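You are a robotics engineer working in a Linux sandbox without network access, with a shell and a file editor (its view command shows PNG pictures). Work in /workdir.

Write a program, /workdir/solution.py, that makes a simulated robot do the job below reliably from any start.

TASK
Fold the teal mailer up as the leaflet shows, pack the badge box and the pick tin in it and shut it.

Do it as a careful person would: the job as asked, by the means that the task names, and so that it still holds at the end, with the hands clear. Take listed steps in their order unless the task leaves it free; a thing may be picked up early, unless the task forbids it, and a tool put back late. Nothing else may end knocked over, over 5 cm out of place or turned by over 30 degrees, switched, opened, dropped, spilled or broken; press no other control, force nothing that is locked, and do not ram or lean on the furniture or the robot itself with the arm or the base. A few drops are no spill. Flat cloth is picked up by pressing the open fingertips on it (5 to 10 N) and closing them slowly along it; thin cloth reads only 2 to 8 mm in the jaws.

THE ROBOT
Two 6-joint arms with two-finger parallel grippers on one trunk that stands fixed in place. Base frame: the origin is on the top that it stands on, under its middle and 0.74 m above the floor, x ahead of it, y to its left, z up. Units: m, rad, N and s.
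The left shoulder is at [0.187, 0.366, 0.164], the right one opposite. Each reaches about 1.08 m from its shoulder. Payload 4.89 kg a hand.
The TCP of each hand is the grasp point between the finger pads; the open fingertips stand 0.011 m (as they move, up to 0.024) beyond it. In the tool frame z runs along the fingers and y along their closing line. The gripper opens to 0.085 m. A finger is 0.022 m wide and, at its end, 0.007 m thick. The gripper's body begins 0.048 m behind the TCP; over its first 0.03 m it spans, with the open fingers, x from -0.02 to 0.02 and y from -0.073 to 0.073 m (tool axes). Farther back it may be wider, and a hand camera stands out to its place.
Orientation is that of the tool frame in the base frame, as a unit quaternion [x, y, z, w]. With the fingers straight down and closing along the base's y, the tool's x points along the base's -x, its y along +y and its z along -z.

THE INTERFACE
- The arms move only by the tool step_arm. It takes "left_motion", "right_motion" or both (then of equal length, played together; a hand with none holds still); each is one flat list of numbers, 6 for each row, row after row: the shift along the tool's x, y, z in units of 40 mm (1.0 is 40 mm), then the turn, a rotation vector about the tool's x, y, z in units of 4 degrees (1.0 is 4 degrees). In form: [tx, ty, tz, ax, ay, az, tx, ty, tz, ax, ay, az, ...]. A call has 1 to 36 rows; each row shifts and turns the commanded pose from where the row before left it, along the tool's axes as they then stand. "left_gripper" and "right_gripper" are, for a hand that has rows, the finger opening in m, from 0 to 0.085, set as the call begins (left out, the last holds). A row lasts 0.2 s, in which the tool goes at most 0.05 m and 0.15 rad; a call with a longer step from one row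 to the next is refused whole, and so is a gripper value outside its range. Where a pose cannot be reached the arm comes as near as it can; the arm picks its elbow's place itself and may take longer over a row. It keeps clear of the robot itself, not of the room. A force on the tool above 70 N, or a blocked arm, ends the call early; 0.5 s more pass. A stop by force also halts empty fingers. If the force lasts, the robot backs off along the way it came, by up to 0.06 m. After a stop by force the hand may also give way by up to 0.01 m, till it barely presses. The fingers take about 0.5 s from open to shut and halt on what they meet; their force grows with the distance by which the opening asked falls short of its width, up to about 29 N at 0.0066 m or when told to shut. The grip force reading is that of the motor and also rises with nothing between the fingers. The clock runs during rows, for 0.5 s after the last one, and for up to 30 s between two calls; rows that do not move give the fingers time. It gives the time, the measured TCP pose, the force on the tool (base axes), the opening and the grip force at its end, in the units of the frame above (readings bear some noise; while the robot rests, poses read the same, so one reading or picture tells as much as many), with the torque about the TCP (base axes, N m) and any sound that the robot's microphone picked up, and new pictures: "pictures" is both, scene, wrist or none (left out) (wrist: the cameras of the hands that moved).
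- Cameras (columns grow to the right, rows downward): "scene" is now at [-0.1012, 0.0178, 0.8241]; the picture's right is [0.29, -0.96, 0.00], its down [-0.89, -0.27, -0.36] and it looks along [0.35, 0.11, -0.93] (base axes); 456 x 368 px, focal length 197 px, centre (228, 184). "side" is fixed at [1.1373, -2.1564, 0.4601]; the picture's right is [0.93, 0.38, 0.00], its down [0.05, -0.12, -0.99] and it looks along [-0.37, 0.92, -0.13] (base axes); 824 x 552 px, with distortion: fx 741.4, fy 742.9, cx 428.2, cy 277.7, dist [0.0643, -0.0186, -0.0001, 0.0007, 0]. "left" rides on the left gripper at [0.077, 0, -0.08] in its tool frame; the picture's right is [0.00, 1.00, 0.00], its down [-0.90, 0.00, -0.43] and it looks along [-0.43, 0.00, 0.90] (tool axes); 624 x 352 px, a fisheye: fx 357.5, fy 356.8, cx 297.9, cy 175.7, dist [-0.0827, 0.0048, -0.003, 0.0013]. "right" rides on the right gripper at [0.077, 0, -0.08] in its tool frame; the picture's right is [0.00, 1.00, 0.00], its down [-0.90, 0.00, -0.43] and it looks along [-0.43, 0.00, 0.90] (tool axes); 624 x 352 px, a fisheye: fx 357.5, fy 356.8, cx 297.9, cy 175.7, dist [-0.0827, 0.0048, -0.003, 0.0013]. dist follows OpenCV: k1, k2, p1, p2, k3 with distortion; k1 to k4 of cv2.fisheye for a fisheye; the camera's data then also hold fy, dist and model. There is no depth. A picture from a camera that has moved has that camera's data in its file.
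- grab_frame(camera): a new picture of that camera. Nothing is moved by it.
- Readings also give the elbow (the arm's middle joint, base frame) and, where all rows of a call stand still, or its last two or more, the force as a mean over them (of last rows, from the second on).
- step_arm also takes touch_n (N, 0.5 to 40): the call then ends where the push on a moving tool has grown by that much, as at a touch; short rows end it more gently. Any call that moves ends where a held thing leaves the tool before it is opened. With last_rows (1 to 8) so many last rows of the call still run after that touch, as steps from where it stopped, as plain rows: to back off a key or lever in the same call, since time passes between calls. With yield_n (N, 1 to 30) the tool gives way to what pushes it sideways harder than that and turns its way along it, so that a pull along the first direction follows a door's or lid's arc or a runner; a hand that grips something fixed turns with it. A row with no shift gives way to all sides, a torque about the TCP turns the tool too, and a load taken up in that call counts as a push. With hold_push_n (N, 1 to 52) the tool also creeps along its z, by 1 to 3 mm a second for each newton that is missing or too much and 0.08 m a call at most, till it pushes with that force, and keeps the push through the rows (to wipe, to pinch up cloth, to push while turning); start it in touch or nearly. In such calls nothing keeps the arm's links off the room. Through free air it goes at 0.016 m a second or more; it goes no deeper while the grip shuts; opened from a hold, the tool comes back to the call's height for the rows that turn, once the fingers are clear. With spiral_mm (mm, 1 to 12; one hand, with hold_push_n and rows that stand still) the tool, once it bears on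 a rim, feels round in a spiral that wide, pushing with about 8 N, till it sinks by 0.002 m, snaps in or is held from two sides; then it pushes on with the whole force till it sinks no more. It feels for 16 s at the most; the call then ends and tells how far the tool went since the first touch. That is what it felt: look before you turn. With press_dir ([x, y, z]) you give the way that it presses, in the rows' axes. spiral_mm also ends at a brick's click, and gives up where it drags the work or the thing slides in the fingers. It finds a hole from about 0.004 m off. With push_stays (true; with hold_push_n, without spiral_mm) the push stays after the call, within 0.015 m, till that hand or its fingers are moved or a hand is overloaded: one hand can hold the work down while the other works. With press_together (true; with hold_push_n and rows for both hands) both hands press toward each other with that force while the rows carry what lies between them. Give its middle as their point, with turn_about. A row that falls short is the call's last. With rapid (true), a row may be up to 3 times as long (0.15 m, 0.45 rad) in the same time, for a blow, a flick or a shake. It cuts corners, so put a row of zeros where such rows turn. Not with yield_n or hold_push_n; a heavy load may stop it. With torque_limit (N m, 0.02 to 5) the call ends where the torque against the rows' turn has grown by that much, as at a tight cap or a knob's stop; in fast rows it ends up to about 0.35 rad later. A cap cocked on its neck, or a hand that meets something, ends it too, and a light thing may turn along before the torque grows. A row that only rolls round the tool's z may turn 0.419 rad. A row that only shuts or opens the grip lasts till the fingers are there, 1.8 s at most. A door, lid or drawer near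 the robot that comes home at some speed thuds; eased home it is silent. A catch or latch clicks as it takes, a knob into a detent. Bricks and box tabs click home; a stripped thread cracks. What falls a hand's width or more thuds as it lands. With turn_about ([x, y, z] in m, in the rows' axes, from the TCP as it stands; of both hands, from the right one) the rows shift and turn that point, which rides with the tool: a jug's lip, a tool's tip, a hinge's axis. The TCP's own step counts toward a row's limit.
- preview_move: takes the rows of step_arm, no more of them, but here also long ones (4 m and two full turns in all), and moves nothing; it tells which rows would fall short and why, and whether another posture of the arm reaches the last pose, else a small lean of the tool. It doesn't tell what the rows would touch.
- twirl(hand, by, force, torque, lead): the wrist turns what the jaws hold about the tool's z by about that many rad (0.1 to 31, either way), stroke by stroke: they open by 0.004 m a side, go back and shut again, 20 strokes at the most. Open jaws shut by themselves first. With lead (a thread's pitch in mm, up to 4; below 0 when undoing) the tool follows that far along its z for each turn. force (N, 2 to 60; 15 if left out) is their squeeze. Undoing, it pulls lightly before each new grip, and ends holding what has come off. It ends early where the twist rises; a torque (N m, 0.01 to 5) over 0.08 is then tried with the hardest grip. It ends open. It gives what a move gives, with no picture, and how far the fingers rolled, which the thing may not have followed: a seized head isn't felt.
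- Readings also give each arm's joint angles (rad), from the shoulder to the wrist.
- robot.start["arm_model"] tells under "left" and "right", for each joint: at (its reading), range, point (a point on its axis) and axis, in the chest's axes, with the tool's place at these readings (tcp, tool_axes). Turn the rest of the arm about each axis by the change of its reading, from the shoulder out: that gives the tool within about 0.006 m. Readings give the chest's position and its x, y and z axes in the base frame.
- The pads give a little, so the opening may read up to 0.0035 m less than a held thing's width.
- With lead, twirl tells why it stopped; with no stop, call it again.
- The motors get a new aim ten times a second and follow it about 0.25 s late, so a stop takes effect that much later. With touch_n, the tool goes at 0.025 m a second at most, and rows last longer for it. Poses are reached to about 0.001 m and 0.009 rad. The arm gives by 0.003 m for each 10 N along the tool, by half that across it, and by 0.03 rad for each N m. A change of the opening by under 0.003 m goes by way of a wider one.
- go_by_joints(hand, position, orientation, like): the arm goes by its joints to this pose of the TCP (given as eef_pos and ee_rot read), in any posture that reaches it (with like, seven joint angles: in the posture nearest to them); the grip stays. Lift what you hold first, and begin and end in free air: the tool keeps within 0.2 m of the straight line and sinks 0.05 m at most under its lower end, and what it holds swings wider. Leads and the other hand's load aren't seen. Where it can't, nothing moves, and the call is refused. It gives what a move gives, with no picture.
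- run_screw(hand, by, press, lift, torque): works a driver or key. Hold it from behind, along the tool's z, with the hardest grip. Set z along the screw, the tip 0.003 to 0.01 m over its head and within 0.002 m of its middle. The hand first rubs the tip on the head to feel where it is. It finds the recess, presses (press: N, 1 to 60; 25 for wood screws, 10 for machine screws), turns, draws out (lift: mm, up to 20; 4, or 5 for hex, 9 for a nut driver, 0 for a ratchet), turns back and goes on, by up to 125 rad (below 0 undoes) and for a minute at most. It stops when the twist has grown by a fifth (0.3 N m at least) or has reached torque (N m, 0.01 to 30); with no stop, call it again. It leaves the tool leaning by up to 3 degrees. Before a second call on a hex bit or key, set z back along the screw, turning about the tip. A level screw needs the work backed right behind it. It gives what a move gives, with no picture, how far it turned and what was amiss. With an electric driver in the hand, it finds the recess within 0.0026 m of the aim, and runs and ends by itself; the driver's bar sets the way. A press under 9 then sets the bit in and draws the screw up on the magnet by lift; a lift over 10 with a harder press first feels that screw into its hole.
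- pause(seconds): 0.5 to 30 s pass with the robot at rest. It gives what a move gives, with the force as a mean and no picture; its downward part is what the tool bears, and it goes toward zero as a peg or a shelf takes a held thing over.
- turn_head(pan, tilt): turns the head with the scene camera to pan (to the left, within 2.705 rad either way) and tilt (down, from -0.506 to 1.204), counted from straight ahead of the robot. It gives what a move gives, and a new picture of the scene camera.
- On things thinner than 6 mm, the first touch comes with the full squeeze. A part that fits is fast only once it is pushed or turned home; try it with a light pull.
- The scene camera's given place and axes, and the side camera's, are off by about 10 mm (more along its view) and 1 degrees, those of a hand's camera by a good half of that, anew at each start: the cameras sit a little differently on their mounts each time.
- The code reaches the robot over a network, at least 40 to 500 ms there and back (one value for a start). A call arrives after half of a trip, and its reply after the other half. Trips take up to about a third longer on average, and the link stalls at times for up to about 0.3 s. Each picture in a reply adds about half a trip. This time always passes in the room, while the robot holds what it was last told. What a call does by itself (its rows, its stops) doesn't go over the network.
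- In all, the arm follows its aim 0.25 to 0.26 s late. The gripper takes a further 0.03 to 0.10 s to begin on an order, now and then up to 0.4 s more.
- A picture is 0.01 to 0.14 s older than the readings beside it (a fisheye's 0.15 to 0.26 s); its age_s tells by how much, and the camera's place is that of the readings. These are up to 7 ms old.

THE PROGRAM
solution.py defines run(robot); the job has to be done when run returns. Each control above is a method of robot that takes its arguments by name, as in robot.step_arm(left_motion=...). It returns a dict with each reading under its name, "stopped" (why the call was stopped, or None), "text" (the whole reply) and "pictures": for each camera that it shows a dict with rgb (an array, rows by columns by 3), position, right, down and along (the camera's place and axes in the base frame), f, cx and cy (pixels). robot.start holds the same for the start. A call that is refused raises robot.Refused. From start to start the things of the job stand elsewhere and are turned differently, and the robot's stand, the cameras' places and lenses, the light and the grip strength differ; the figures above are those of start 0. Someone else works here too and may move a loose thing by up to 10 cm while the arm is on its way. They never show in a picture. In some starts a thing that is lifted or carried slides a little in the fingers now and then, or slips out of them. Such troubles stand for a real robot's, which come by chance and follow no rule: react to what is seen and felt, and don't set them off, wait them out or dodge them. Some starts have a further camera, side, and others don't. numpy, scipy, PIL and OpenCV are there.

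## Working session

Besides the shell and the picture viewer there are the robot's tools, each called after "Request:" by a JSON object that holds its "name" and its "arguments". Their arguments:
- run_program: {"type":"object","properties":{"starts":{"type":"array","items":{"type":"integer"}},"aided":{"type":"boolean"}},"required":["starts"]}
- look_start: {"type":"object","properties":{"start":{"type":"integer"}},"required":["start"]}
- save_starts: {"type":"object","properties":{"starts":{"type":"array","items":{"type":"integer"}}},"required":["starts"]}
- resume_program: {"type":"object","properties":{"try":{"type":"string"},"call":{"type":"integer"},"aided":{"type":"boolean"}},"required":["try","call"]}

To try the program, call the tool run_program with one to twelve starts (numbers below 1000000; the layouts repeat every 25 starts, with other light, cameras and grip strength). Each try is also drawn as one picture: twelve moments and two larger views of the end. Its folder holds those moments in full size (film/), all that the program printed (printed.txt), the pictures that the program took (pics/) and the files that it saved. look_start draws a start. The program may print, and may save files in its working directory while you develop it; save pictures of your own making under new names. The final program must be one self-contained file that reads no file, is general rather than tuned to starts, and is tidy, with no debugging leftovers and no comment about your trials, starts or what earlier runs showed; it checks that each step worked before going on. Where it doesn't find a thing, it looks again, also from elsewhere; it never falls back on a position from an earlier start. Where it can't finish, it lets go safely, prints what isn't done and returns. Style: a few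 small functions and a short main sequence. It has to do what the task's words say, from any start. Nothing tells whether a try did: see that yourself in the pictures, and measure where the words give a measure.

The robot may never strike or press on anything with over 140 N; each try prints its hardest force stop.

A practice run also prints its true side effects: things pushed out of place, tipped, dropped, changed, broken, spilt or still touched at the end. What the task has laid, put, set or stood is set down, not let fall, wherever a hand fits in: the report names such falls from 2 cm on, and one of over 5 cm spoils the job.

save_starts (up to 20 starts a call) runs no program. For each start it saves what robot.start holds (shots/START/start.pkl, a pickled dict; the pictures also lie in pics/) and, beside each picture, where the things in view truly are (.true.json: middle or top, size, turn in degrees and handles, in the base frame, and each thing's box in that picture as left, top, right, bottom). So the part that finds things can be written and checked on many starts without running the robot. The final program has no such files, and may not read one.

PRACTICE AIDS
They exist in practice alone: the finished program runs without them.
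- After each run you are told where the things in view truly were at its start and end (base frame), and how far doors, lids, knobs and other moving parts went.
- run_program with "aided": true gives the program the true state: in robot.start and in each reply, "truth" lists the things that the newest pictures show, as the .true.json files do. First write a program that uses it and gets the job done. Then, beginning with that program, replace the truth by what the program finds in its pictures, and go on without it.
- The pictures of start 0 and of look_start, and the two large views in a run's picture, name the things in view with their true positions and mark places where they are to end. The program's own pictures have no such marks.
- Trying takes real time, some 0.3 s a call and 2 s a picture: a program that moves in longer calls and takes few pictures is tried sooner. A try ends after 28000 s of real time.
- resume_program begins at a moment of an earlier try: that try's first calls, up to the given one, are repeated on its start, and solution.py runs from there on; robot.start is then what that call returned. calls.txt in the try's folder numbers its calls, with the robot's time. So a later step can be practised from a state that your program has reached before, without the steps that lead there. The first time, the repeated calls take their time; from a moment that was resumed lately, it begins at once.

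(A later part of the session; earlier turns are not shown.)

```bash
cd /workdir && cat rig.py moves.py
```

```text
HANDS = ("left", "right")
LINK_RADII = np.array([70, 65, 58, 63, 48, 51, 51, 45, 40, 20, 12, 12, 25]) / 1000
BERTHS = LINK_RADII + np.array([18, 32, 22, 12, 13, 11, 6, 0, 2, 0, 0, 0, -3]) / 1000
BULKY = [4, 5, 6, 7, 8, 12]
POST = np.array([[[0, 0, 0], [0, 0, 0.22]], [[0, 0, 0.22], [-0.1, 0, 0.8]],
                 [[0, 0, 0.08], [0.05, 0, 0.08]], [[-0.1, 0, 0.78], [-0.1, 0, 0.84]]], float)
POST_RADII = np.array([0.045, 0.032, 0.032, 0.11])
JOINT_PACE = np.array([3.0, 3.0, 2.5, 1.5, 1.2, 1.0])
JOINT_SPREAD = np.array([0.4, 0.25, 0.3, 0.4, 0.2, 0.6])
GIVE, OPEN = 0.0003, 0.085
WAITING_PANS = np.radians([-70, -140, -25, 5])


class Stuck(Exception):
    """A step cannot be carried out as planned."""


def opposite(hand):
    return HANDS[hand == "left"]


def reach(gap):
    """How far the fingertips stand beyond the TCP at an opening."""
    return np.sqrt(0.0575 ** 2 - (gap / 2 - 0.0055) ** 2) - 0.033


def hand_capsules(p, R, gap):
    """End points of the capsules that enclose the gripper's body, knuckles, fingers and camera."""
    shut = np.array([[(0, 0, -160), (0, 0, -90)], [(0, -43, -68), (0, 43, -68)], [(0, -2, 5), (0, -43, -60)],
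                     [(0, 2, 5), (0, 43, -60)], [(30, 0, -120), (80, 0, -95)]]) / 1000
    spread = np.multiply.outer([[0, 0], [-0.14, 0.14], [-0.5, -0.14], [0.5, 0.14], [0, 0]], (0, 1, 0))
    return p[..., None, None, :] + np.einsum("...ij,...cej->...cei", R, shut + np.multiply.outer(gap, spread))


def capsules(arm, q, gap):
    """End points of the capsules that enclose an arm, from its column to its hand camera."""
    P, R = arm.chain(q)
    hand = hand_capsules(P[..., 7, :], R, gap)
    line = np.concatenate([P[..., :1, :] * [1, 1, 0], P[..., :7, :], hand[..., 0, :1, :]], -2)
    return np.concatenate([np.stack([line[..., :-1, :], line[..., 1:, :]], -2), hand], -3)


def clear_of(links, radii, points):
    """Least distance between a set of capsules and a cloud of points."""
    ends = np.nan_to_num(links).reshape(-1, 3)
    points = points[((points > ends.min(0) - 0.11) & (points < ends.max(0) + 0.11)).all(1)]
    if not len(points):
        return np.ones(links.shape[:-3])
    a, d = links[..., 0, :], links[..., 1, :] - links[..., 0, :]
    along, dd = d @ points.T - dot(d, a)[..., None], dot(d, d)[..., None]
    t = np.clip(along / dd, 0, 1)
    square = dot(points, points) - 2 * a @ points.T + dot(a, a)[..., None] - 2 * t * along + t * t * dd
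    return (np.sqrt(np.abs(square.min(-1))) - radii).min(-1)


def apart(a, radii_a, b, radii_b):
    """Least distance between two sets of capsules."""
    p, q = a[..., :, None, 0, :], b[..., None, :, 0, :]
    d, e, r = a[..., :, None, 1, :] - p, b[..., None, :, 1, :] - q, p - q
    dd, ee, de, dr, er = dot(d, d), dot(e, e) + 1e-12, dot(d, e), dot(d, r), dot(e, r)
    s = np.clip((de * er - ee * dr) / (dd * ee - de * de + 1e-12), 0, 1)
    t = np.clip((de * s + er) / ee, 0, 1)
    s = np.clip((de * t - dr) / dd, 0, 1)
    between = np.linalg.norm(r + s[..., None] * d - t[..., None] * e, axis=-1)
    return (between - radii_a[:, None] - radii_b).min((-2, -1))


def berth(a, b):
    """Room between two arms beyond what the robot itself keeps."""
    return apart(a[..., 2:, :, :], BERTHS[2:], b, BERTHS)


def waiting(arm):
    """Postures in which an arm is drawn up out of the way."""
    pans = np.clip(WAITING_PANS, arm.range[0, 0] + 0.1, arm.range[0, 1] - 0.1)
    return np.array([[pan, *np.radians([-12, 75, 63, 90, 0])] for pan in dict.fromkeys(pans)])


def posed(arm, q):
    points, R = arm.chain(q)
    return points[-1], R


def idle(arm, links):
    """The first waiting pose that leaves another arm's postures enough room, and that room."""
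    q = waiting(arm)
    room = berth(links[None], capsules(arm, q, OPEN)[:, None]).min(1)
    best = np.minimum(room, 0.04).argmax()
    return room[best], posed(arm, q[best])


def freedom(arm, q, links):
    """Room left to the joint limits, the head post and the arm's own lower links, in metres."""
    limits = (np.minimum(q - arm.range[:, 0], arm.range[:, 1] - q).min(-1) - 0.04) * 0.2
    bent = (np.sin(q[..., 4]) - 0.3) * 0.2
    post = apart(links[..., 2:, :, :], LINK_RADII[2:], POST, POST_RADII)
    own = apart(links[..., 6:, :, :], BERTHS[6:], links[..., :3, :, :], BERTHS[:3])
    return np.nan_to_num(np.min([limits, bent, post, own], 0), nan=-1.0)


class Rig:
    """Both arms: keeps the commanded poses, plans free moves and sends rows."""

    def __init__(self, robot):
        self.robot, self.last = robot, robot.start
        model, chest = robot.start["arm_model"], np.array(robot.start["chest position"])
        self.arms = {h: Arm(model[h], chest) for h in HANDS}
        self.gap = {h: min(max(robot.start[h + "_finger_gap"], 0.0), OPEN) for h in HANDS}
        self.aim = {h: self.pose(h) for h in HANDS}
        self.things, self.laden, self.clicks = np.zeros((0, 3)), None, 0
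        self.random = np.random.default_rng(0)

    def pose(self, hand):
        return np.array(self.last[hand + "_eef_pos"]), Rotation.from_quat(self.last[hand + "_ee_rot"]).as_matrix()

    def force(self, hand):
        return np.array(self.last[hand + "_force"])

    def links(self, hand):
        arm = self.arms[hand]
        return capsules(arm, arm.joints(*self.aim[hand]), self.gap[hand])

    def drawn_up(self, hand):
        return capsules(self.arms[hand], waiting(self.arms[hand])[0], OPEN)

    def pause(self, seconds):
        self.last = self.robot.pause(seconds=seconds)

    def fence(self, points):
        """Limit the arms' pan so that their shoulders do not swing into tall things."""
        for hand, arm in self.arms.items():
            q = np.tile(arm.joints(*self.aim[hand]), (701, 1))
            q[:, 0] += np.arange(-350, 351) * 0.015
            room = clear_of(capsules(arm, q, 0)[:, 1:2], LINK_RADII[1:2], points)
            free, _ = ndimage.label((room >= min(0.002, room[350] - 0.002)) & (abs(q[:, 0]) < arm.widest_pan))
            arm.range[0] = np.clip(q[free == free[350], 0][[0, -1]] + [-0.08, 0.08], -arm.widest_pan, arm.widest_pan)

    def rows(self, hand, way, step, turn):
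        p, R = self.aim[hand]
        rows = []
        for q, Q in way:
            twist = Rotation.from_matrix(R.T @ Q).as_rotvec()
            n = max(1, int(np.ceil(max(np.linalg.norm(q - p) / step, np.linalg.norm(twist) / turn))))
            shift, spin = (q - p) / n, Rotation.from_rotvec(twist / n).as_matrix()
            for _ in range(n):
                row = np.r_[R.T @ shift / 0.04, twist / n / np.radians(4)]
                p, R = p + shift, R @ spin
                rows.append((row, (p, R)))
        return rows

    def follow(self, hand, way, gap=None, step=0.045, turn=0.14, **options):
        """Lead the TCP through poses. Returns why it was stopped, or None."""
        if gap is not None:
            self.gap[hand] = float(gap)
        rows = self.rows(hand, way, step, turn)
        for i in range(0, len(rows), 36):
            part = rows[i:i + 36]
            motion = {hand + "_motion": [float(v) for row, _ in part for v in row], hand + "_gripper": self.gap[hand]}
            self.last = self.robot.step_arm(**motion, **options)
            self.clicks += self.last["text"].partition("heard:")[2].partition("\n")[0].count("click")
            self.aim[hand] = part[-1][1]
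            missed = np.linalg.norm(self.pose(hand)[0] - GIVE * self.force(hand) - self.aim[hand][0]) > 0.02
            if "hold_push_n" in options:
                p, R = self.pose(hand)
                self.aim[hand], missed = (p - GIVE * self.force(hand), R), False
            if self.last["stopped"] or missed:
                self.aim[hand] = self.pose(hand)
                return self.last["stopped"] or "fell short"
        return None

    def wait(self, hand, rows=2, gap=None, **options):
        return self.follow(hand, [self.aim[hand]] * rows, gap, **options)

    def settle(self, hand, within=0.0008):
        """In free air, take out the difference between the commanded and the measured pose."""
        goal = self.aim[hand]
        for _ in range(2):
            p, R = self.pose(hand)
            if np.linalg.norm(p - goal[0]) < within and np.abs(R - goal[1]).max() < 0.012:
                return
            self.aim[hand] = p, R
            self.follow(hand, [goal])

    def room(self, hand, q, gap, others):
        """Room around the arm, in metres, for each posture in q."""
        arm = self.arms[hand]
        links = capsules(arm, q, gap)
        room = np.minimum(freedom(arm, q, links), berth(links, others))
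        room = np.minimum(room, (links[:, 4:, :, 2].min(-1) - LINK_RADII[4:]).min(-1))
        room = np.minimum(room, clear_of(links[:, 2:], LINK_RADII[2:] + 0.005, self.things))
        if hand == self.laden:
            tips = links[:, 10:12, 0]
            room = np.minimum(room, clear_of((0.6 * tips + 0.4 * tips[:, ::-1])[:, None], 0.045, self.things))
        return np.nan_to_num(room, nan=-1.0)

    def route(self, hand, poses, gap, others, margin=0.02):
        """Postures of a clear way between two poses, found by growing a tree of ways from each; or None."""
        arm = self.arms[hand]
        ends = np.array([arm.joints(*pose) for pose in poses])
        tight = self.room(hand, ends, gap, others)
        if not np.isfinite(ends).all() or tight[1] < -0.012:
            return None
        length = lambda a, b: np.linalg.norm((b - a) * JOINT_PACE, axis=-1)
        line = lambda a, b: np.linspace(a, b, int(length(a, b) / 0.07) + 2)[1:]

        def clear(a, b):
            q = line(a, b)
            need = np.minimum(margin, (tight + 0.02 * length(q[:, None], ends)).min(1) - 0.003)
            return all((self.room(hand, q[i::6], gap, others) >= need[i::6]).all() for i in range(min(6, len(q))))

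        trees, lifts = [[[q]] for q in ends], (0, 0.05, 0.11, 0.2)
        for i in range(500):
            side, (p, R) = i % 2, poses[i % 2]
            if i < 2 * len(lifts):
                way, q = trees[side][0], arm.joints(p + UP * lifts[i // 2], R)
            else:
                way = trees[side][self.random.integers(len(trees[side]))]
                pull = (ends[1 - side] - way[-1]) * self.random.uniform(0, 0.5)
                q = way[-1] + self.random.uniform(0.1, 1) * (pull + self.random.normal(0, 1, 6) * JOINT_SPREAD)
            if not np.isfinite(q).all() or not clear(way[-1], q):
                continue
            trees[side].append(way + [q])
            rest = min(trees[1 - side], key=lambda other: length(other[-1], q))
            if clear(q, rest[-1]):
                corners, out = (way + [q] + rest[::-1])[::1 - 2 * side], []
                while len(corners) > 1:
                    skip = next((k for k in range(len(corners) - 1, 1, -1) if clear(corners[0], corners[k])), 1)
                    out.append(line(corners[0], corners[skip]))
                    corners = corners[skip:]
                return np.vstack(out)
        return None

    def sequence(self, stops, at, seen, margin):
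        """Moves of one arm at a time that bring both to their last stop, by way of the others if need be."""
        if all(at[hand] == len(stops[hand]) - 1 for hand in HANDS):
            return []
        links = lambda hand, i: capsules(self.arms[hand], self.arms[hand].joints(*stops[hand][i][0]), stops[hand][i][1])
        for back, (hand, other) in itertools.product(range(1, 5), (HANDS, HANDS[::-1])):
            then, others = at | {hand: len(stops[hand]) - back}, links(other, at[other])
            if then[hand] <= at[hand] or then in seen:
                continue
            if berth(links(hand, then[hand]), others) < min(margin, berth(links(hand, -1), links(other, -1))):
                continue
            (start, gap), (goal, new_gap) = stops[hand][at[hand]], stops[hand][then[hand]]
            q = self.route(hand, (start, goal), min(gap, new_gap), others, margin)
            if q is not None:
                seen.append(then)
                rest = self.sequence(stops, then, seen, margin)
                if rest is not None:
                    return [(hand, q, goal, new_gap)] + rest
        return None

    def travel(self, hand, postures, goal, gap):
        P, R = self.arms[hand].chain(postures)
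        way, (p, Q) = [], self.aim[hand]
        for i in range(len(P) - 1):
            if np.linalg.norm(P[i + 1, -1] - p) > 0.045 or np.trace(Q.T @ R[i + 1]) < 1 + 2 * np.cos(0.14):
                p, Q = P[i, -1], R[i]
                way.append((p, Q))
        why = self.follow(hand, way + [goal], min(gap, self.gap[hand]))
        return why or gap > self.gap[hand] and self.wait(hand, 1, gap)

    def arrange(self, goals):
        """Bring the hands through free air to their goals, each a pose and an opening; one with none waits aside."""
        for hand, other in (HANDS, HANDS[::-1]):
            if hand not in goals:
                arm, (pose, gap) = self.arms[other], goals[other]
                goals = goals | {hand: (idle(self.arms[hand], capsules(arm, arm.joints(*pose)[None], gap))[1], self.gap[hand])}
        for margin in (0.02, 0.008, 0.002):
            stops = {}
            for hand, arm in self.arms.items():
                now, goal = (self.aim[hand], self.gap[hand]), goals[hand]
                there = np.allclose(np.vstack(now[0]), np.vstack(goal[0])) and now[1] == goal[1]
                aside = [(posed(arm, q), now[1]) for q in waiting(arm)[::-1] if q[0] > -2]
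                stops[hand] = [now] if there else [now, *aside, goal]
            moves = self.sequence(stops, dict.fromkeys(HANDS, 0), [], margin)
            if moves is not None and not any(self.travel(*move) for move in moves):
                return
            if self.last["stopped"] and self.laden:
                break
        raise Stuck("the arms did not get to their places")
X, Y = np.eye(3)[:2]
WALL = ("outer", "top", "inner")
HOVER = 40


class Stroke:
    """Poses of the fingertips' middle in the mailer's frame (mm), their opening, and how to go there."""

    def __init__(self, poses, gap=0, **how):
        self.poses, self.gap, self.how = [(np.asarray(p, float), R) for p, R in poses], gap / 1000, how
        p, R = (np.array(v) for v in zip(*self.poses))
        self.tcp = p / 1000 - R[:, :, 2] * reach(self.gap), R

    def way(self, frame):
        p, R = self.tcp
        return list(zip(frame.point(p * 1000), frame.R @ R))

    def start(self, frame):
        return self.way(frame)[0], self.gap


def attitude(camera, lean=(0, 0, 0)):
    """Tool axes: fingers down with the camera toward a direction, then the wrist leaned by a vector of degrees."""
    return turned(np.cross(UP, lean), 1) @ np.column_stack([camera, np.cross(camera, UP), -UP])


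def heading(u, degrees, v=UP):
    return u * np.cos(np.radians(degrees)) + v * np.sin(np.radians(degrees))


def on(panel, angles, flat):
    """Where a point of the flat blank comes to lie."""
    R, t = placed(angles)[panel]
    return R @ flat + t
< truncated lines 316-484 >
...    *[Stroke([fork(85, z, gap)] * 2, gap) for z, gap in ((29, 37), (26, 27), (24, 19), (24, 12))],
            Stroke([fork(85, 24, 10)] * 2, 7),
            Stroke([fork(85, 24, 10)] * 14, 7, hold_push_n=35, press_dir=-UP, relative=True),
            Stroke([fork(85, z, 10) for z in (22, 22, 85)], 26, step=0.02)]


def bend_strokes(angles, x, facing, peak):
    """Pinch the tuck on the upright lid and turn it forward about its crease."""
    root = on("lid", angles | {"lid": 0}, [x, 213.5, 0])
    pose = lambda a, d=22: (root + d * heading(UP, a, -Y), attitude(facing * X, -a * Y))
    return [Stroke([pose(0, 85), pose(0)], 70, step=0.03),
            Stroke([pose(0)] * 3, 0),
            Stroke([pose(a) for a in np.linspace(0, peak, 16)], 0, dwell=5),
            Stroke([pose(a) for a in np.linspace(peak, 55, 7)], 0),
            Stroke([pose(55), pose(55), pose(55, 75)], 40, step=0.03)]


def shut_strokes(angles, facing):
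    """Straddle the tuck and the lid, lead the tuck in behind the front wall and press the lid down."""
    outside = lambda lid, tuck, y: on("tuck" if y > 213.5 else "lid", angles | {"lid": lid, "tuck": tuck}, [0, y, -1.5])

    def pose(tip, gap, lean=0):
        """The pose that has the front fingertip at a point, or for a gap below zero the back one."""
        return tip + gap / 2 * heading(Y, lean), attitude(facing * X, -lean * Y)

    def fork(lid, lean, gap=34, tuck=112):
        rise = np.radians(180 - angles["back"] - lid + lean)
        depth = gap / (1 / np.tan(rise) + 1 / np.tan(np.radians(tuck) - rise))
        return pose(outside(lid, 0, 215.7 - depth / np.sin(rise)), -gap, lean)

    lid, tuck = angles["lid"], angles["tuck"]
    above = lambda z: pose(outside(lid, tuck, 245) + z * UP, 50)
    down = [pose(outside(*a, 245), 50) for a in np.linspace((lid, tuck), (8, 105), 6)]
    back = lambda lid, gap, lean=0: pose(outside(lid, 0, 185), -gap, lean)
    last = 160 - angles["back"]
    return [Stroke([above(55), above(12)] + down, 50, step=0.008),
            Stroke([fork(a, ramp(a, 36, 0, last, 32)) for a in np.linspace(9, last, 14)], 34, step=0.008, touch_n=15),
            Stroke([back(last, 34, a) for a in (25, 12, 0)], 34),
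            Stroke([back(last + 4, 64), back(last + 8, 64)], 64),
            Stroke([back(last + 30, 64)], 64, touch_n=12, feel=None, dwell=10),
            Stroke([back(last + 10, 64), (back(last, 64)[0] + 50 * UP, back(last, 64)[1])], 64, step=0.015)]


def key_poses(plan):
    """Enough TCP poses and openings of some strokes to tell whether an arm can make them."""
    p, R, gap = (np.concatenate(v) for v in zip(*((*s.tcp, [s.gap] * len(s.poses)) for s in plan)))
    keep = [0]
        if np.linalg.norm(p[i] - p[keep[-1]]) + 0.15 * np.abs(R[i] - R[keep[-1]]).max() > 0.025 or i == len(p) - 1:
            keep.append(i)
    return p[keep], R[keep], gap[keep]


class Move:
    """One piece of work: ways for one hand to do it, and spots where the other may hold the mailer down."""

    def __init__(self, plans, spots=(), angles=None, later=(), margin=0.004, rests=()):
        raised = lambda shapes: np.array([p for shape in shapes for p in surface(shape) if p[2] > 8]).reshape(-1, 3)
        self.plans, self.holds, self.rests = plans, None, [(0, 0, 0), *spots, *rests]
        self.keys = [key_poses(plan) for plan in plans]
        self.standing, self.swept = raised([angles or {}]), raised([(angles or {}) | a for a in ({}, *later)])
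        if spots:
            leans = [0 * X] + [heading(X, a, Y) * by for by in (12, 21, 33) for a in range(0, 360, 45)]
            if spots[0][2] > 3:
                leans = [X * np.sign(spots[0][0]) * a + Y * b for a in (0, 12) for b in (0, -17, -33, 17)]
            axes = [attitude(heading(X, a, Y), lean) for lean in leans for a in range(0, 360, 45)]
            holds = Stroke([(spot + UP * (abs(R[2, :2]) @ [11, 6.5]), R) for R in axes for spot in spots])
            card = self.swept[self.swept[:, 2] > spots[0][2] + 5]
            room = clear_of(hand_capsules(*holds.tcp, 0), LINK_RADII[8:], card / 1000)
            self.holds = Stroke([pose for pose, r in zip(holds.poses, room) if r > min(margin, room.max() - 0.002)])

    def cast(self, arms, frame, clutter, hands=HANDS, enough=0.02):
        """The roomiest choice for a place of the mailer: room, working hand, its strokes, the other hand's pose."""
        def postures(arm, q, gap, card):
            links = capsules(arm, q, gap)
            room = np.minimum(freedom(arm, q, links), clear_of(links[:, 2:], LINK_RADII[2:], clutter))
            room = np.minimum(room, clear_of(links[:, 3:8], LINK_RADII[3:8], frame.point(card[card[:, 2] > 70])))
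            return links, np.minimum(room, (links[..., 2].min(-1) - LINK_RADII)[:, BULKY].min(-1))

        joints = lambda arm, p, R: arm.joints(frame.point(p * 1000), frame.R @ R)
        within = lambda arm, q: ((q > arm.range[:, 0] + 0.04) & (q < arm.range[:, 1] - 0.04)).all(-1)
        best, holders = (0.0, None, None, None), {}
        for (plan, (p, R, gap)), hand in itertools.product(zip(self.plans, self.keys), hands):
            q, other = joints(arms[hand], p, R), arms[opposite(hand)]
            if best[0] >= enough or not within(arms[hand], q).all() or np.abs(np.diff(q, axis=0)).max() > np.pi:
                continue
            links, room = postures(arms[hand], q, gap, self.standing)
            if room.min() <= best[0]:
                continue
            if self.holds is None:
                free, pose = idle(other, links)
                best = max(best, (min(free, room.min()), hand, plan, pose), key=lambda choice: choice[0])
                continue
            if hand not in holders:
                q = joints(other, *self.holds.tcp)
                fit = np.flatnonzero(within(other, q))
                holders[hand] = (fit, *postures(other, q[fit], 0, self.swept)) if len(fit) else (fit,) * 3
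            fit, others, free = holders[hand]
            free = np.minimum(free, room.min())
            for pose in np.concatenate([links[i::4] for i in range(4)]):
                fit, others, free = (v[free > best[0]] for v in (fit, others, free))
                if len(fit):
                    free = np.minimum(free, berth(pose, others))
            if len(fit):
                at, axes = (v[fit] for v in self.holds.tcp)
                above = capsules(other, joints(other, at - HOVER * axes[..., 2] / 1000, axes), 0)
                free = np.nan_to_num(np.min([free, berth(links[0], above), berth(links[-1], above)], 0))
            if free.max(initial=0) > best[0]:
                best = (free.max(), hand, plan, self.holds.poses[fit[free.argmax()]])
        return best


def tuck_move(angles):
    styles = itertools.product((Y, -Y), (0, 15, -15))
    plans = [flap_strokes("tuck", 0, *style, angles["tuck"] < 10) for style in styles]
    return Move(plans, [(0, 125, 3), (0, 150, 3)], angles, [{"tuck": 100}], rests=[(0, 175, 0)])


def back_move(angles, side):
    styles = itertools.product((1, -1), (0, 15, -15))
    later = [{"back": a, "lid": 6} for a in range(60, 152, 7)]
    plans = [back_strokes(*style, angles["back"] < 28) for style in styles]
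    return Move(plans, [(side * 137, -20, 3)], angles, later, 0.013)


def front_move(angles, side):
    styles = itertools.product((Y, -Y), (0, -15 * side))
    later = [{"front": a} for a in range(73, 150, 18)]
    plans = [flap_strokes("front", side * 66, *style, angles["front"] < 10) for style in styles]
    return Move(plans, [(side * 105, 25, 3), (side * 120, 20, 3)], angles, later)


def locked(angles, side):
    """Whether a side wall is locked; its creases are then taken as exactly square."""
    return all(angles[name + mark(side)] == 90 for name in WALL)


def square(side):
    """The creases that a locked side wall holds, at their angles."""
    return {name + mark(side): 90 for name in (*WALL, "front ear", "back ear")}


def loose(angles):
    return [name for name in CREASES if not any(name in square(side) for side in (1, -1) if locked(angles, side))]


def unsure(angles, changed=()):
    """The creases whose angles have to be measured: those that have been folded and that nothing holds."""
    held = ["front"] * (locked(angles, 1) and locked(angles, -1))
    folded = [name for name in CREASES if angles[name.partition(" ear")[0]] > 15]
    return [name for name in loose(angles) if name not in held and name in (*changed, *folded, "tuck")]


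def on_wall(side, x=78):
    return [(side * x, y, 62) for y in (-5, -15)]


def ear_move(angles, wall, side):
    lean, cameras = ((42, 36), (-30, 0, 45)) if wall == "back" else ((10, 8), (-45, 0, 45, 90))
    inward, first = -np.array([*PANELS[wall][2], 0.0]), angles.get(f"{wall} ear{mark(side)}", 0)
    root = on(wall, angles, side * 79.5 * X - inward * 72)
    plans = [sweep_strokes(root, side, inward, first, 165, heading(side * X, a, -Y), *lean) for a in cameras]
    return Move(plans, [(-side * x, y, 3) for x in (25, 50) for y in (-15, 5)], angles)


def wall_move(angles, side):
    outer, top, inner = (angles[name + mark(side)] for name in WALL)
    second, creased, flat = locked(angles, -side), outer > 35 and top + inner > 70, outer + top + inner < 14
    squaring = lambda facing: square_strokes(side, facing, angles) * (not second)
    plans = [(squaring(facing) + wall_strokes(side, facing, flat)) * (not creased) + squaring(facing) + lock_strokes(side)
             for facing in (1, -1)]
    spots = on_wall(-side) if second else [(-side * x, y, 3) for x in (25, 35, 45) for y in (-5, 5)]
    return Move(plans, spots, angles, [{"back": 97, "front": 97}], 0.004 * second)


def wing_move(angles, side):
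    root, first = on("lid", angles, [side * 72.4, 170, 0]), angles.get("wing" + mark(side), 0)
    cameras = [heading(side * X, a, -Y) for a in (-30, 0, 45)]
    plans = [sweep_strokes(root, side, -Y, first, 176, camera, 12, 30, 49, dwell=8, touch_n=7) for camera in cameras]
    return Move(plans, on_wall(-side), angles)


def press_move(angles):
    """Press a lid down whose tuck is already in the box."""
    top = lambda z, camera: ((0, -25, z), attitude(camera))
    return Move([[Stroke([top(150, camera), top(105, camera)], step=0.03),
                  Stroke([top(50, camera)], touch_n=12, feel=None, dwell=10),
                  Stroke([top(120, camera)], step=0.015)] for camera in (X, -X, Y, -Y)])


def reopen_move(angles, side):
    """Push a lid that has sprung back half way upright again, by the edge of its tuck."""
    def strokes(finger):
        at = lambda lid, away=0: finger.at(on("tuck", angles | {"lid": lid}, [0, 266, 0]) - 14 * UP + away)
        return [Stroke([at(angles["lid"], 60 * UP - 18 * Y), at(angles["lid"], -18 * Y)], touch_n=8),
                Stroke([at(a) for a in np.linspace(angles["lid"], -12, 12)], step=0.012, touch_n=8, dwell=5),
                Stroke([at(15, -10 * Y), at(15, 60 * UP - 10 * Y)], step=0.015)]

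    return Move([strokes(Finger(-Y, camera)) for camera in (-side * X, -Y)], on_wall(side, 86), angles, [{"lid": -12}])


def bend_move(angles, side):
    plans = [bend_strokes(angles, -side * 20, -side, peak) for peak in (100, 90)]
    return Move(plans, on_wall(side), angles)


def shut_move(angles, side):
    return Move([shut_strokes(angles, -side)], on_wall(side, 86), angles, [{"lid": a, "tuck": 105} for a in range(10, 91, 10)])


def grip_height(tilt):
    return 4 + 11 * abs(np.sin(np.radians(tilt)))


def pick_move(width, tilt, along=X):
    """Grip an item by the two faces that run along a direction of its frame, the wrist leaning that way by tilt."""
    def strokes(camera):
        grip, low, wide = lambda z: (z * UP, attitude(camera, tilt * camera)), grip_height(tilt), min(width + 22, 85)
        return [Stroke([grip(105)], wide),
                Stroke([grip(35)], wide, step=0.03, settle=True),
                Stroke([grip(low)], wide, touch_n=10),
                Stroke([grip(low)] * 2, width + 8),
                Stroke([grip(low)] * 2, width - 8),
                Stroke([grip(20), grip(90)], width - 8, step=0.02, carry=True)]

    return Move([strokes(along), strokes(-along)])


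def place_move(angles, width, tilt, floor):
    """Lower the item in the hand onto what lies at the height of floor: in the box, or at a frame's origin."""
    def strokes(camera):
        pose = lambda z: (-ramp(z, 80, 7, 130, 25) * Y * (floor > 0) + z * UP, attitude(camera, tilt * camera))
        down = max(floor + grip_height(tilt), 19 * (floor > 0))
        return [Stroke([pose(130), pose(80)], width - 8, step=0.03, settle=True, carry=True),
                Stroke([pose(down + 15), pose(down - 1)], width - 8, touch_n=5, feel=None),
                Stroke([pose(down)] * 2, width + 5),
                Stroke([pose(down + 17), pose(130)], width + 5, step=0.02)]

    return Move([strokes(X), strokes(-X)], (), angles)


def carried(frame, path, pose):
    """A pose that rides with the mailer along a path, in the frame that the mailer has now."""
    return [(frame.local(place.point(pose[0])), frame.R.T @ place.R @ pose[1]) for place in path]


def slide_move(frame, path):
    """Pinch the flat blank between two of its slots and slide it along a path."""
    plans = []
    for side, lean, facing in itertools.product((1, -1), repeat=3):
        R = attitude(facing * X, 30 * lean * X)
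        grip = lambda z: (np.array([side * 76.8 + 0.9 * lean, 0, z]) - 11 * lean * facing * R[:, 0], R)
        way = carried(frame, path, grip(1))
        plans.append([Stroke([grip(60), grip(14), grip(6)], 48, step=0.03, settle=True),
                      Stroke([grip(1)], 48, step=0.003),
                      Stroke([grip(1)] * 3, 28),
                      Stroke(way, 28, step=0.02, turn=0.09, carry=True),
                      Stroke(way[-1:] * 2 + carried(frame, path[-1:], grip(60)), 42, step=0.03)])
    return Move(plans)


def shift_move(frame, path, angles):
    """Pinch a finished side wall, or else the front wall, and slide the box along a path."""
    spots = [(np.array([side * 79.7, -15, 42]), Y) for side in (1, -1) if locked(angles, side)]
    spots = spots or [(on("front", angles, [side * 28, -95, 0]), X) for side in (1, -1)]
    plans = []
    for (spot, along), facing in itertools.product(spots, (1, -1)):
        grip = lambda z: (spot + z * UP, attitude(facing * along))
        way = carried(frame, path, grip(0))
        plans.append([Stroke([grip(70), grip(0)], 36, step=0.03),
                      Stroke([grip(0)] * 3, 0),
                      Stroke(way, 0, step=0.02, turn=0.09, carry=True),
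                      Stroke(way[-1:] * 2 + carried(frame, path[-1:], grip(70)), 30, step=0.03)])
    return Move(plans)


def between(a, b, turn):
    """Places on the way from one place of the mailer to another, turning by so many degrees."""
    return [Frame(*(a.origin + t * (b.origin - a.origin))[:2], a.yaw + t * turn) for t in np.linspace(0, 1, 17)]
```

```bash
cd /workdir && sed -n 30,210p moves.py
```

```text
def on(panel, angles, flat):
    """Where a point of the flat blank comes to lie."""
    R, t = placed(angles)[panel]
    return R @ flat + t


def mark(side):
    return "+" if side > 0 else "-"


class Finger:
    """The shut fingers at work on a flap: out points to its free edge, tilt leans them along its crease."""

    def __init__(self, out, camera, tilt=0):
        self.out, self.upright = out, attitude(camera, np.cross(UP, out) * tilt)
        self.half = np.abs(out @ self.upright[:, :2]) @ [11, 6.5]
        self.rise = np.abs(self.upright[2, :2]) @ [11, 6.5]

    def at(self, point, lean=0.0, gap=0.0):
        """The pose that has the leading edge of the fingertips at a point, but not below the table."""
        turn = turned(np.cross(UP, self.out), lean)
        point = np.maximum(point, [-999, -999, 2 * self.half * np.sin(np.radians(lean)) + 0.2])
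        return point + turn @ ((self.half + gap / 2) * self.out + self.rise * UP), turn @ self.upright

    def behind(self, edge, slope, lean, depth=17):
        """The pose that bears on a flap from behind, given its free edge and its slope."""
        return self.at(edge - depth * heading(self.out, max(slope, 90 - lean)), lean)

    def meet(self, edge):
        """Feel for the cut edge of a flat flap and press on it."""
        pose = lambda out, z: (self.at(edge + out * self.out)[0] + z * UP, self.upright)
        return [Stroke([pose(6, z) for z in (70, 12, 3)], step=0.03, settle=True),
                Stroke([pose(6, 0.6)], step=0.003, settle=True),
                Stroke([pose(5.5, -0.7), pose(4.5, -0.7)], step=0.003),
                Stroke([pose(-5, -0.7)], step=0.0007, touch_n=3, feel=True),
                self.pressing([self.at(edge)] * 5)]

    def pressing(self, poses):
        return Stroke(poses, hold_push_n=16, press_dir=-self.out, relative=True)

    def pry(self, edge, rise):
        """Lift a flat flap by its cut edge until it stays off the table."""
        out = self.out
        return self.meet(edge(0)) + [
            self.pressing([self.at(edge(a) + heading(out, a + 90)) for a in range(0, rise + 1, 3)]),
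            Stroke([self.at(edge(rise) + 12 * heading(out, rise)), self.at(edge(0) + 12 * out + 35 * UP)], step=0.02)]

    def scoop(self, edge, lean):
        """Come down beside a lifted edge."""
        return Stroke([self.at(edge * [1, 1, 0] + d * self.out + z * UP, lean) for d, z in ((16, 40), (8, 3))],
                      step=0.02, settle=True)


def ramp(value, *corners):
    return float(np.interp(value, corners[::2], corners[1::2]))


def hold_strokes(p, R, column):
    """Hold the mailer down with the shut fingertips at a point.

    A loaded arm gives away from its column, which would tip a box; the push leans against that.
    """
    push = unit(0.22 * unit((column - p) * [1, 1, 0]) - 0.07 * np.sign(p[0]) * X - UP)
    above = p + 4 * push / push[2]
    return [Stroke([(p - HOVER * R[:, 2], R), (p - 14 * R[:, 2], R), (above, R)], step=0.03, settle=True),
            Stroke([(above, R)] * 5, hold_push_n=42, push_stays=True, press_dir=push)]


def flatten(finger, pose):
    """Bear on a wall that is folded over, so that its crease takes a set."""
    return Stroke([pose] * 6, hold_push_n=12, press_dir=unit(-0.6 * finger.out - UP), push_stays=True, dwell=8)


def flap_strokes(panel, x, camera, tilt, flat):
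    """Pry up the front wall or the tuck, get behind it and fold it over."""
    out, tip, peak = (-Y, -111, 140) if panel == "front" else (Y, 266, 100)
    finger = Finger(out, camera, tilt)
    edge = lambda a: on(panel, {panel: a}, [x, tip, -1.5])
    lean = lambda a: ramp(a, 25, 1, 85, 22, 130, 22, 160, 5) if panel == "front" else 1
    behind = lambda a: finger.behind(edge(a), a, lean(a), ramp(a, 12, 11, 40, 17, 80, 17, 120, 8))
    return finger.pry(edge, 48) * flat + [
        finger.scoop(edge(0), 1),
        Stroke([behind(a) for a in np.arange(12, 71, 8)], touch_n=18),
        Stroke([behind(a) for a in np.linspace(80, peak, 7)]),
        *[flatten(finger, behind(peak))] * (panel == "front"),
        Stroke([behind(a) for a in np.linspace(peak - 15, peak / 2, 5)]
               + [finger.at(edge(peak / 2) + 15 * out + 30 * UP, lean(peak / 2))], step=0.02, settle=True)]


def back_strokes(facing, tilt, flat):
    """Pinch the raised tuck, by it lift the lid and the back wall like a page, then fold them over from behind."""
    finger = Finger(Y, facing * X, tilt)
    beside = lambda y, z: ((0, y, z + finger.rise), finger.upright)

    def grip(back, along=0):
        root = on("lid", {"back": back, "lid": ramp(back, 0, 0, 8, 10)}, [0, 213.5, 0])
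        return root + UP * (3 + finger.rise + along), finger.upright

    def behind(back, y=248, away=0):
        panel = "tuck" if y > 213.5 else "lid" if y > 111.5 else "back"
        return finger.at(on(panel, {"back": back, "lid": 6, "tuck": 12}, [0, y, -1.5]) + away)

    over = [behind(a) for a in range(30, 121, 10)] + [behind(124, 210), behind(130, 160), behind(136, 106)]
    return [Stroke([beside(232, z) for z in (85, 20, 8)], 56, step=0.03, settle=True),
            Stroke([beside(232, 8), beside(221, 4.5)], 38, touch_n=20),
            Stroke([beside(221, 4.5), beside(213.5, 4.5)], 20, touch_n=20),
            Stroke([grip(0)] * 3, 0),
            Stroke([grip(a) for a in (*range(0, 101, 5), 100, 100, 100, 85, 70, 55)], 0),
            Stroke([grip(55), grip(55), grip(55, 75)], 40, step=0.03)] * flat + [
            Stroke([behind(30, away=110 * UP + 20 * Y), behind(30, away=20 * Y)] + over, step=0.03),
            flatten(finger, over[-1]),
            Stroke(over[:2:-1] + [behind(60, away=50 * UP)], step=0.03, settle=True)]


def sweep_strokes(root, side, inward, first, peak, camera, outward, forward, widest=37, **how):
    """Sweep an ear or a wing round its upright crease with the shut fingers.

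    Starting on a wider radius keeps the fingers from dragging the panel that bears the crease along.
    """
    def pose(a, height=0):
        lean = side * X * ramp(a, 45, outward, 110, outward / 3) + inward * ramp(a, 20, 0, 90, forward * 0.8, 170, forward)
        R, push = attitude(camera, lean), heading(side * X, a + 90, inward)
        half = 11 * abs(push @ R[:, 0]) + 7.5 * abs(push @ R[:, 1]) + 1.5
        return root + ramp(a, 20, widest, 90, 37) * heading(side * X, a, inward) - half * push - height * R[:, 2], R

    return [Stroke([pose(first - 38, 70), pose(first - 38)], touch_n=15),
            Stroke([pose(a) for a in np.linspace(first - 38, peak, 19)] + [pose(peak)] * 2, step=0.012, **how),
            Stroke([pose(a) for a in np.linspace(peak, 75, 5)] + [pose(75, 70)], step=0.02)]


def square_strokes(side, facing, angles):
    """Nudge the back wall, by the top of the tuck, and the front wall upright."""
    R, F = attitude(facing * side * X), attitude(facing * side * X, -20 * Y)
    top = lambda back, z=0: (on("tuck", angles | {"back": back}, [side * 45, 246, 0]) + 8 * Y + z * UP, R)
    front = lambda y, z: ((side * 60, y, z), F)
    return [Stroke([top(58, 65), top(58), top(75), top(99), top(99), top(75), top(75, 55)], step=0.02),
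            Stroke([((side * 60, -90, 250), F), front(-95, 90), front(-92, 45), front(-74, 45)], step=0.03),
            Stroke([front(-61, 45)], step=0.003),
            Stroke([front(-85, 45), front(-90, 95)], step=0.02)]


def wall_strokes(side, facing, flat):
    """Pry up a side wall, raise it, and crease its top over with the shut fingers."""
    out, creases = side * X, [name + mark(side) for name in WALL]
    finger = Finger(out, facing * out, -8 * side)
    spot = lambda x, *a: on(creases[2 * (x > 149)], dict(zip(creases, a)), [side * x, 0, -1.5])
    behind = lambda lean, *a: finger.behind(spot(206.5, *a), sum(a), lean)
    toe = lambda x, z, lean=0: finger.at(x * out + z * UP, lean)
    return finger.pry(lambda a: spot(206.5, 0, min(15, a / 2), max(a - 15, a / 2)), 57) * flat + [
        finger.scoop(spot(206.5), 1),
        Stroke([behind(1, 0, 0, 17), behind(1, 1, 5, 26), behind(10, 5, 8, 32), behind(25, 10, 8, 32)], touch_n=18),
        Stroke([finger.at(spot(147, a), ramp(a, 40, 36, 88, 22)) for a in np.linspace(20, 88, 12)], step=0.015),
        Stroke([toe(76, 77, 20), toe(66, 79, 12), toe(64, 75, 4), toe(66, 68)], touch_n=25),
        Stroke([toe(65, 61), toe(62, 55.2)], step=0.002),
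        Stroke([toe(59, 54.2)], step=0.001, dwell=4),
        Stroke([toe(60, 66), toe(95, 130, 10)], step=0.02)]


def lock_strokes(side):
    """Catch the creased side wall between the fingers, squeeze its tabs over their slots and press them home."""
    out = side * X

    def fork(x, z, gap, lean=0, y=36, tilt=47):
        """The pose that has the outer fingertip at x, z."""
        finger = Finger(out, Y, -side * tilt)
        return finger.at(x * out + y * Y + z * UP - (gap + 6.5) * heading(out, -lean), lean, gap)

    wide = lambda x, z, gap=85: fork(x, z, gap, 34, 10, 20)
    return [Stroke([wide(165, 120), wide(150, 28)], 85, step=0.03),
            Stroke([wide(125, 30), wide(102, 42), wide(85, 46)], 85, step=0.01),
            *[Stroke([wide(85, 46, gap)] * 2, gap) for gap in (66, 48)],
            Stroke([fork(85, 46, 48, 15, 20, 30), fork(85, 42, 48), fork(85, 34, 48)], 48, touch_n=20),
            *[Stroke([fork(85, z, gap)] * 2, gap) for z, gap in ((29, 37), (26, 27), (24, 19), (24, 12))],
            Stroke([fork(85, 24, 10)] * 2, 7),
            Stroke([fork(85, 24, 10)] * 14, 7, hold_push_n=35, press_dir=-UP, relative=True),
            Stroke([fork(85, z, 10) for z in (22, 22, 85)], 26, step=0.02)]


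def bend_strokes(angles, x, facing, peak):
    """Pinch the tuck on the upright lid and turn it forward about its crease."""
```

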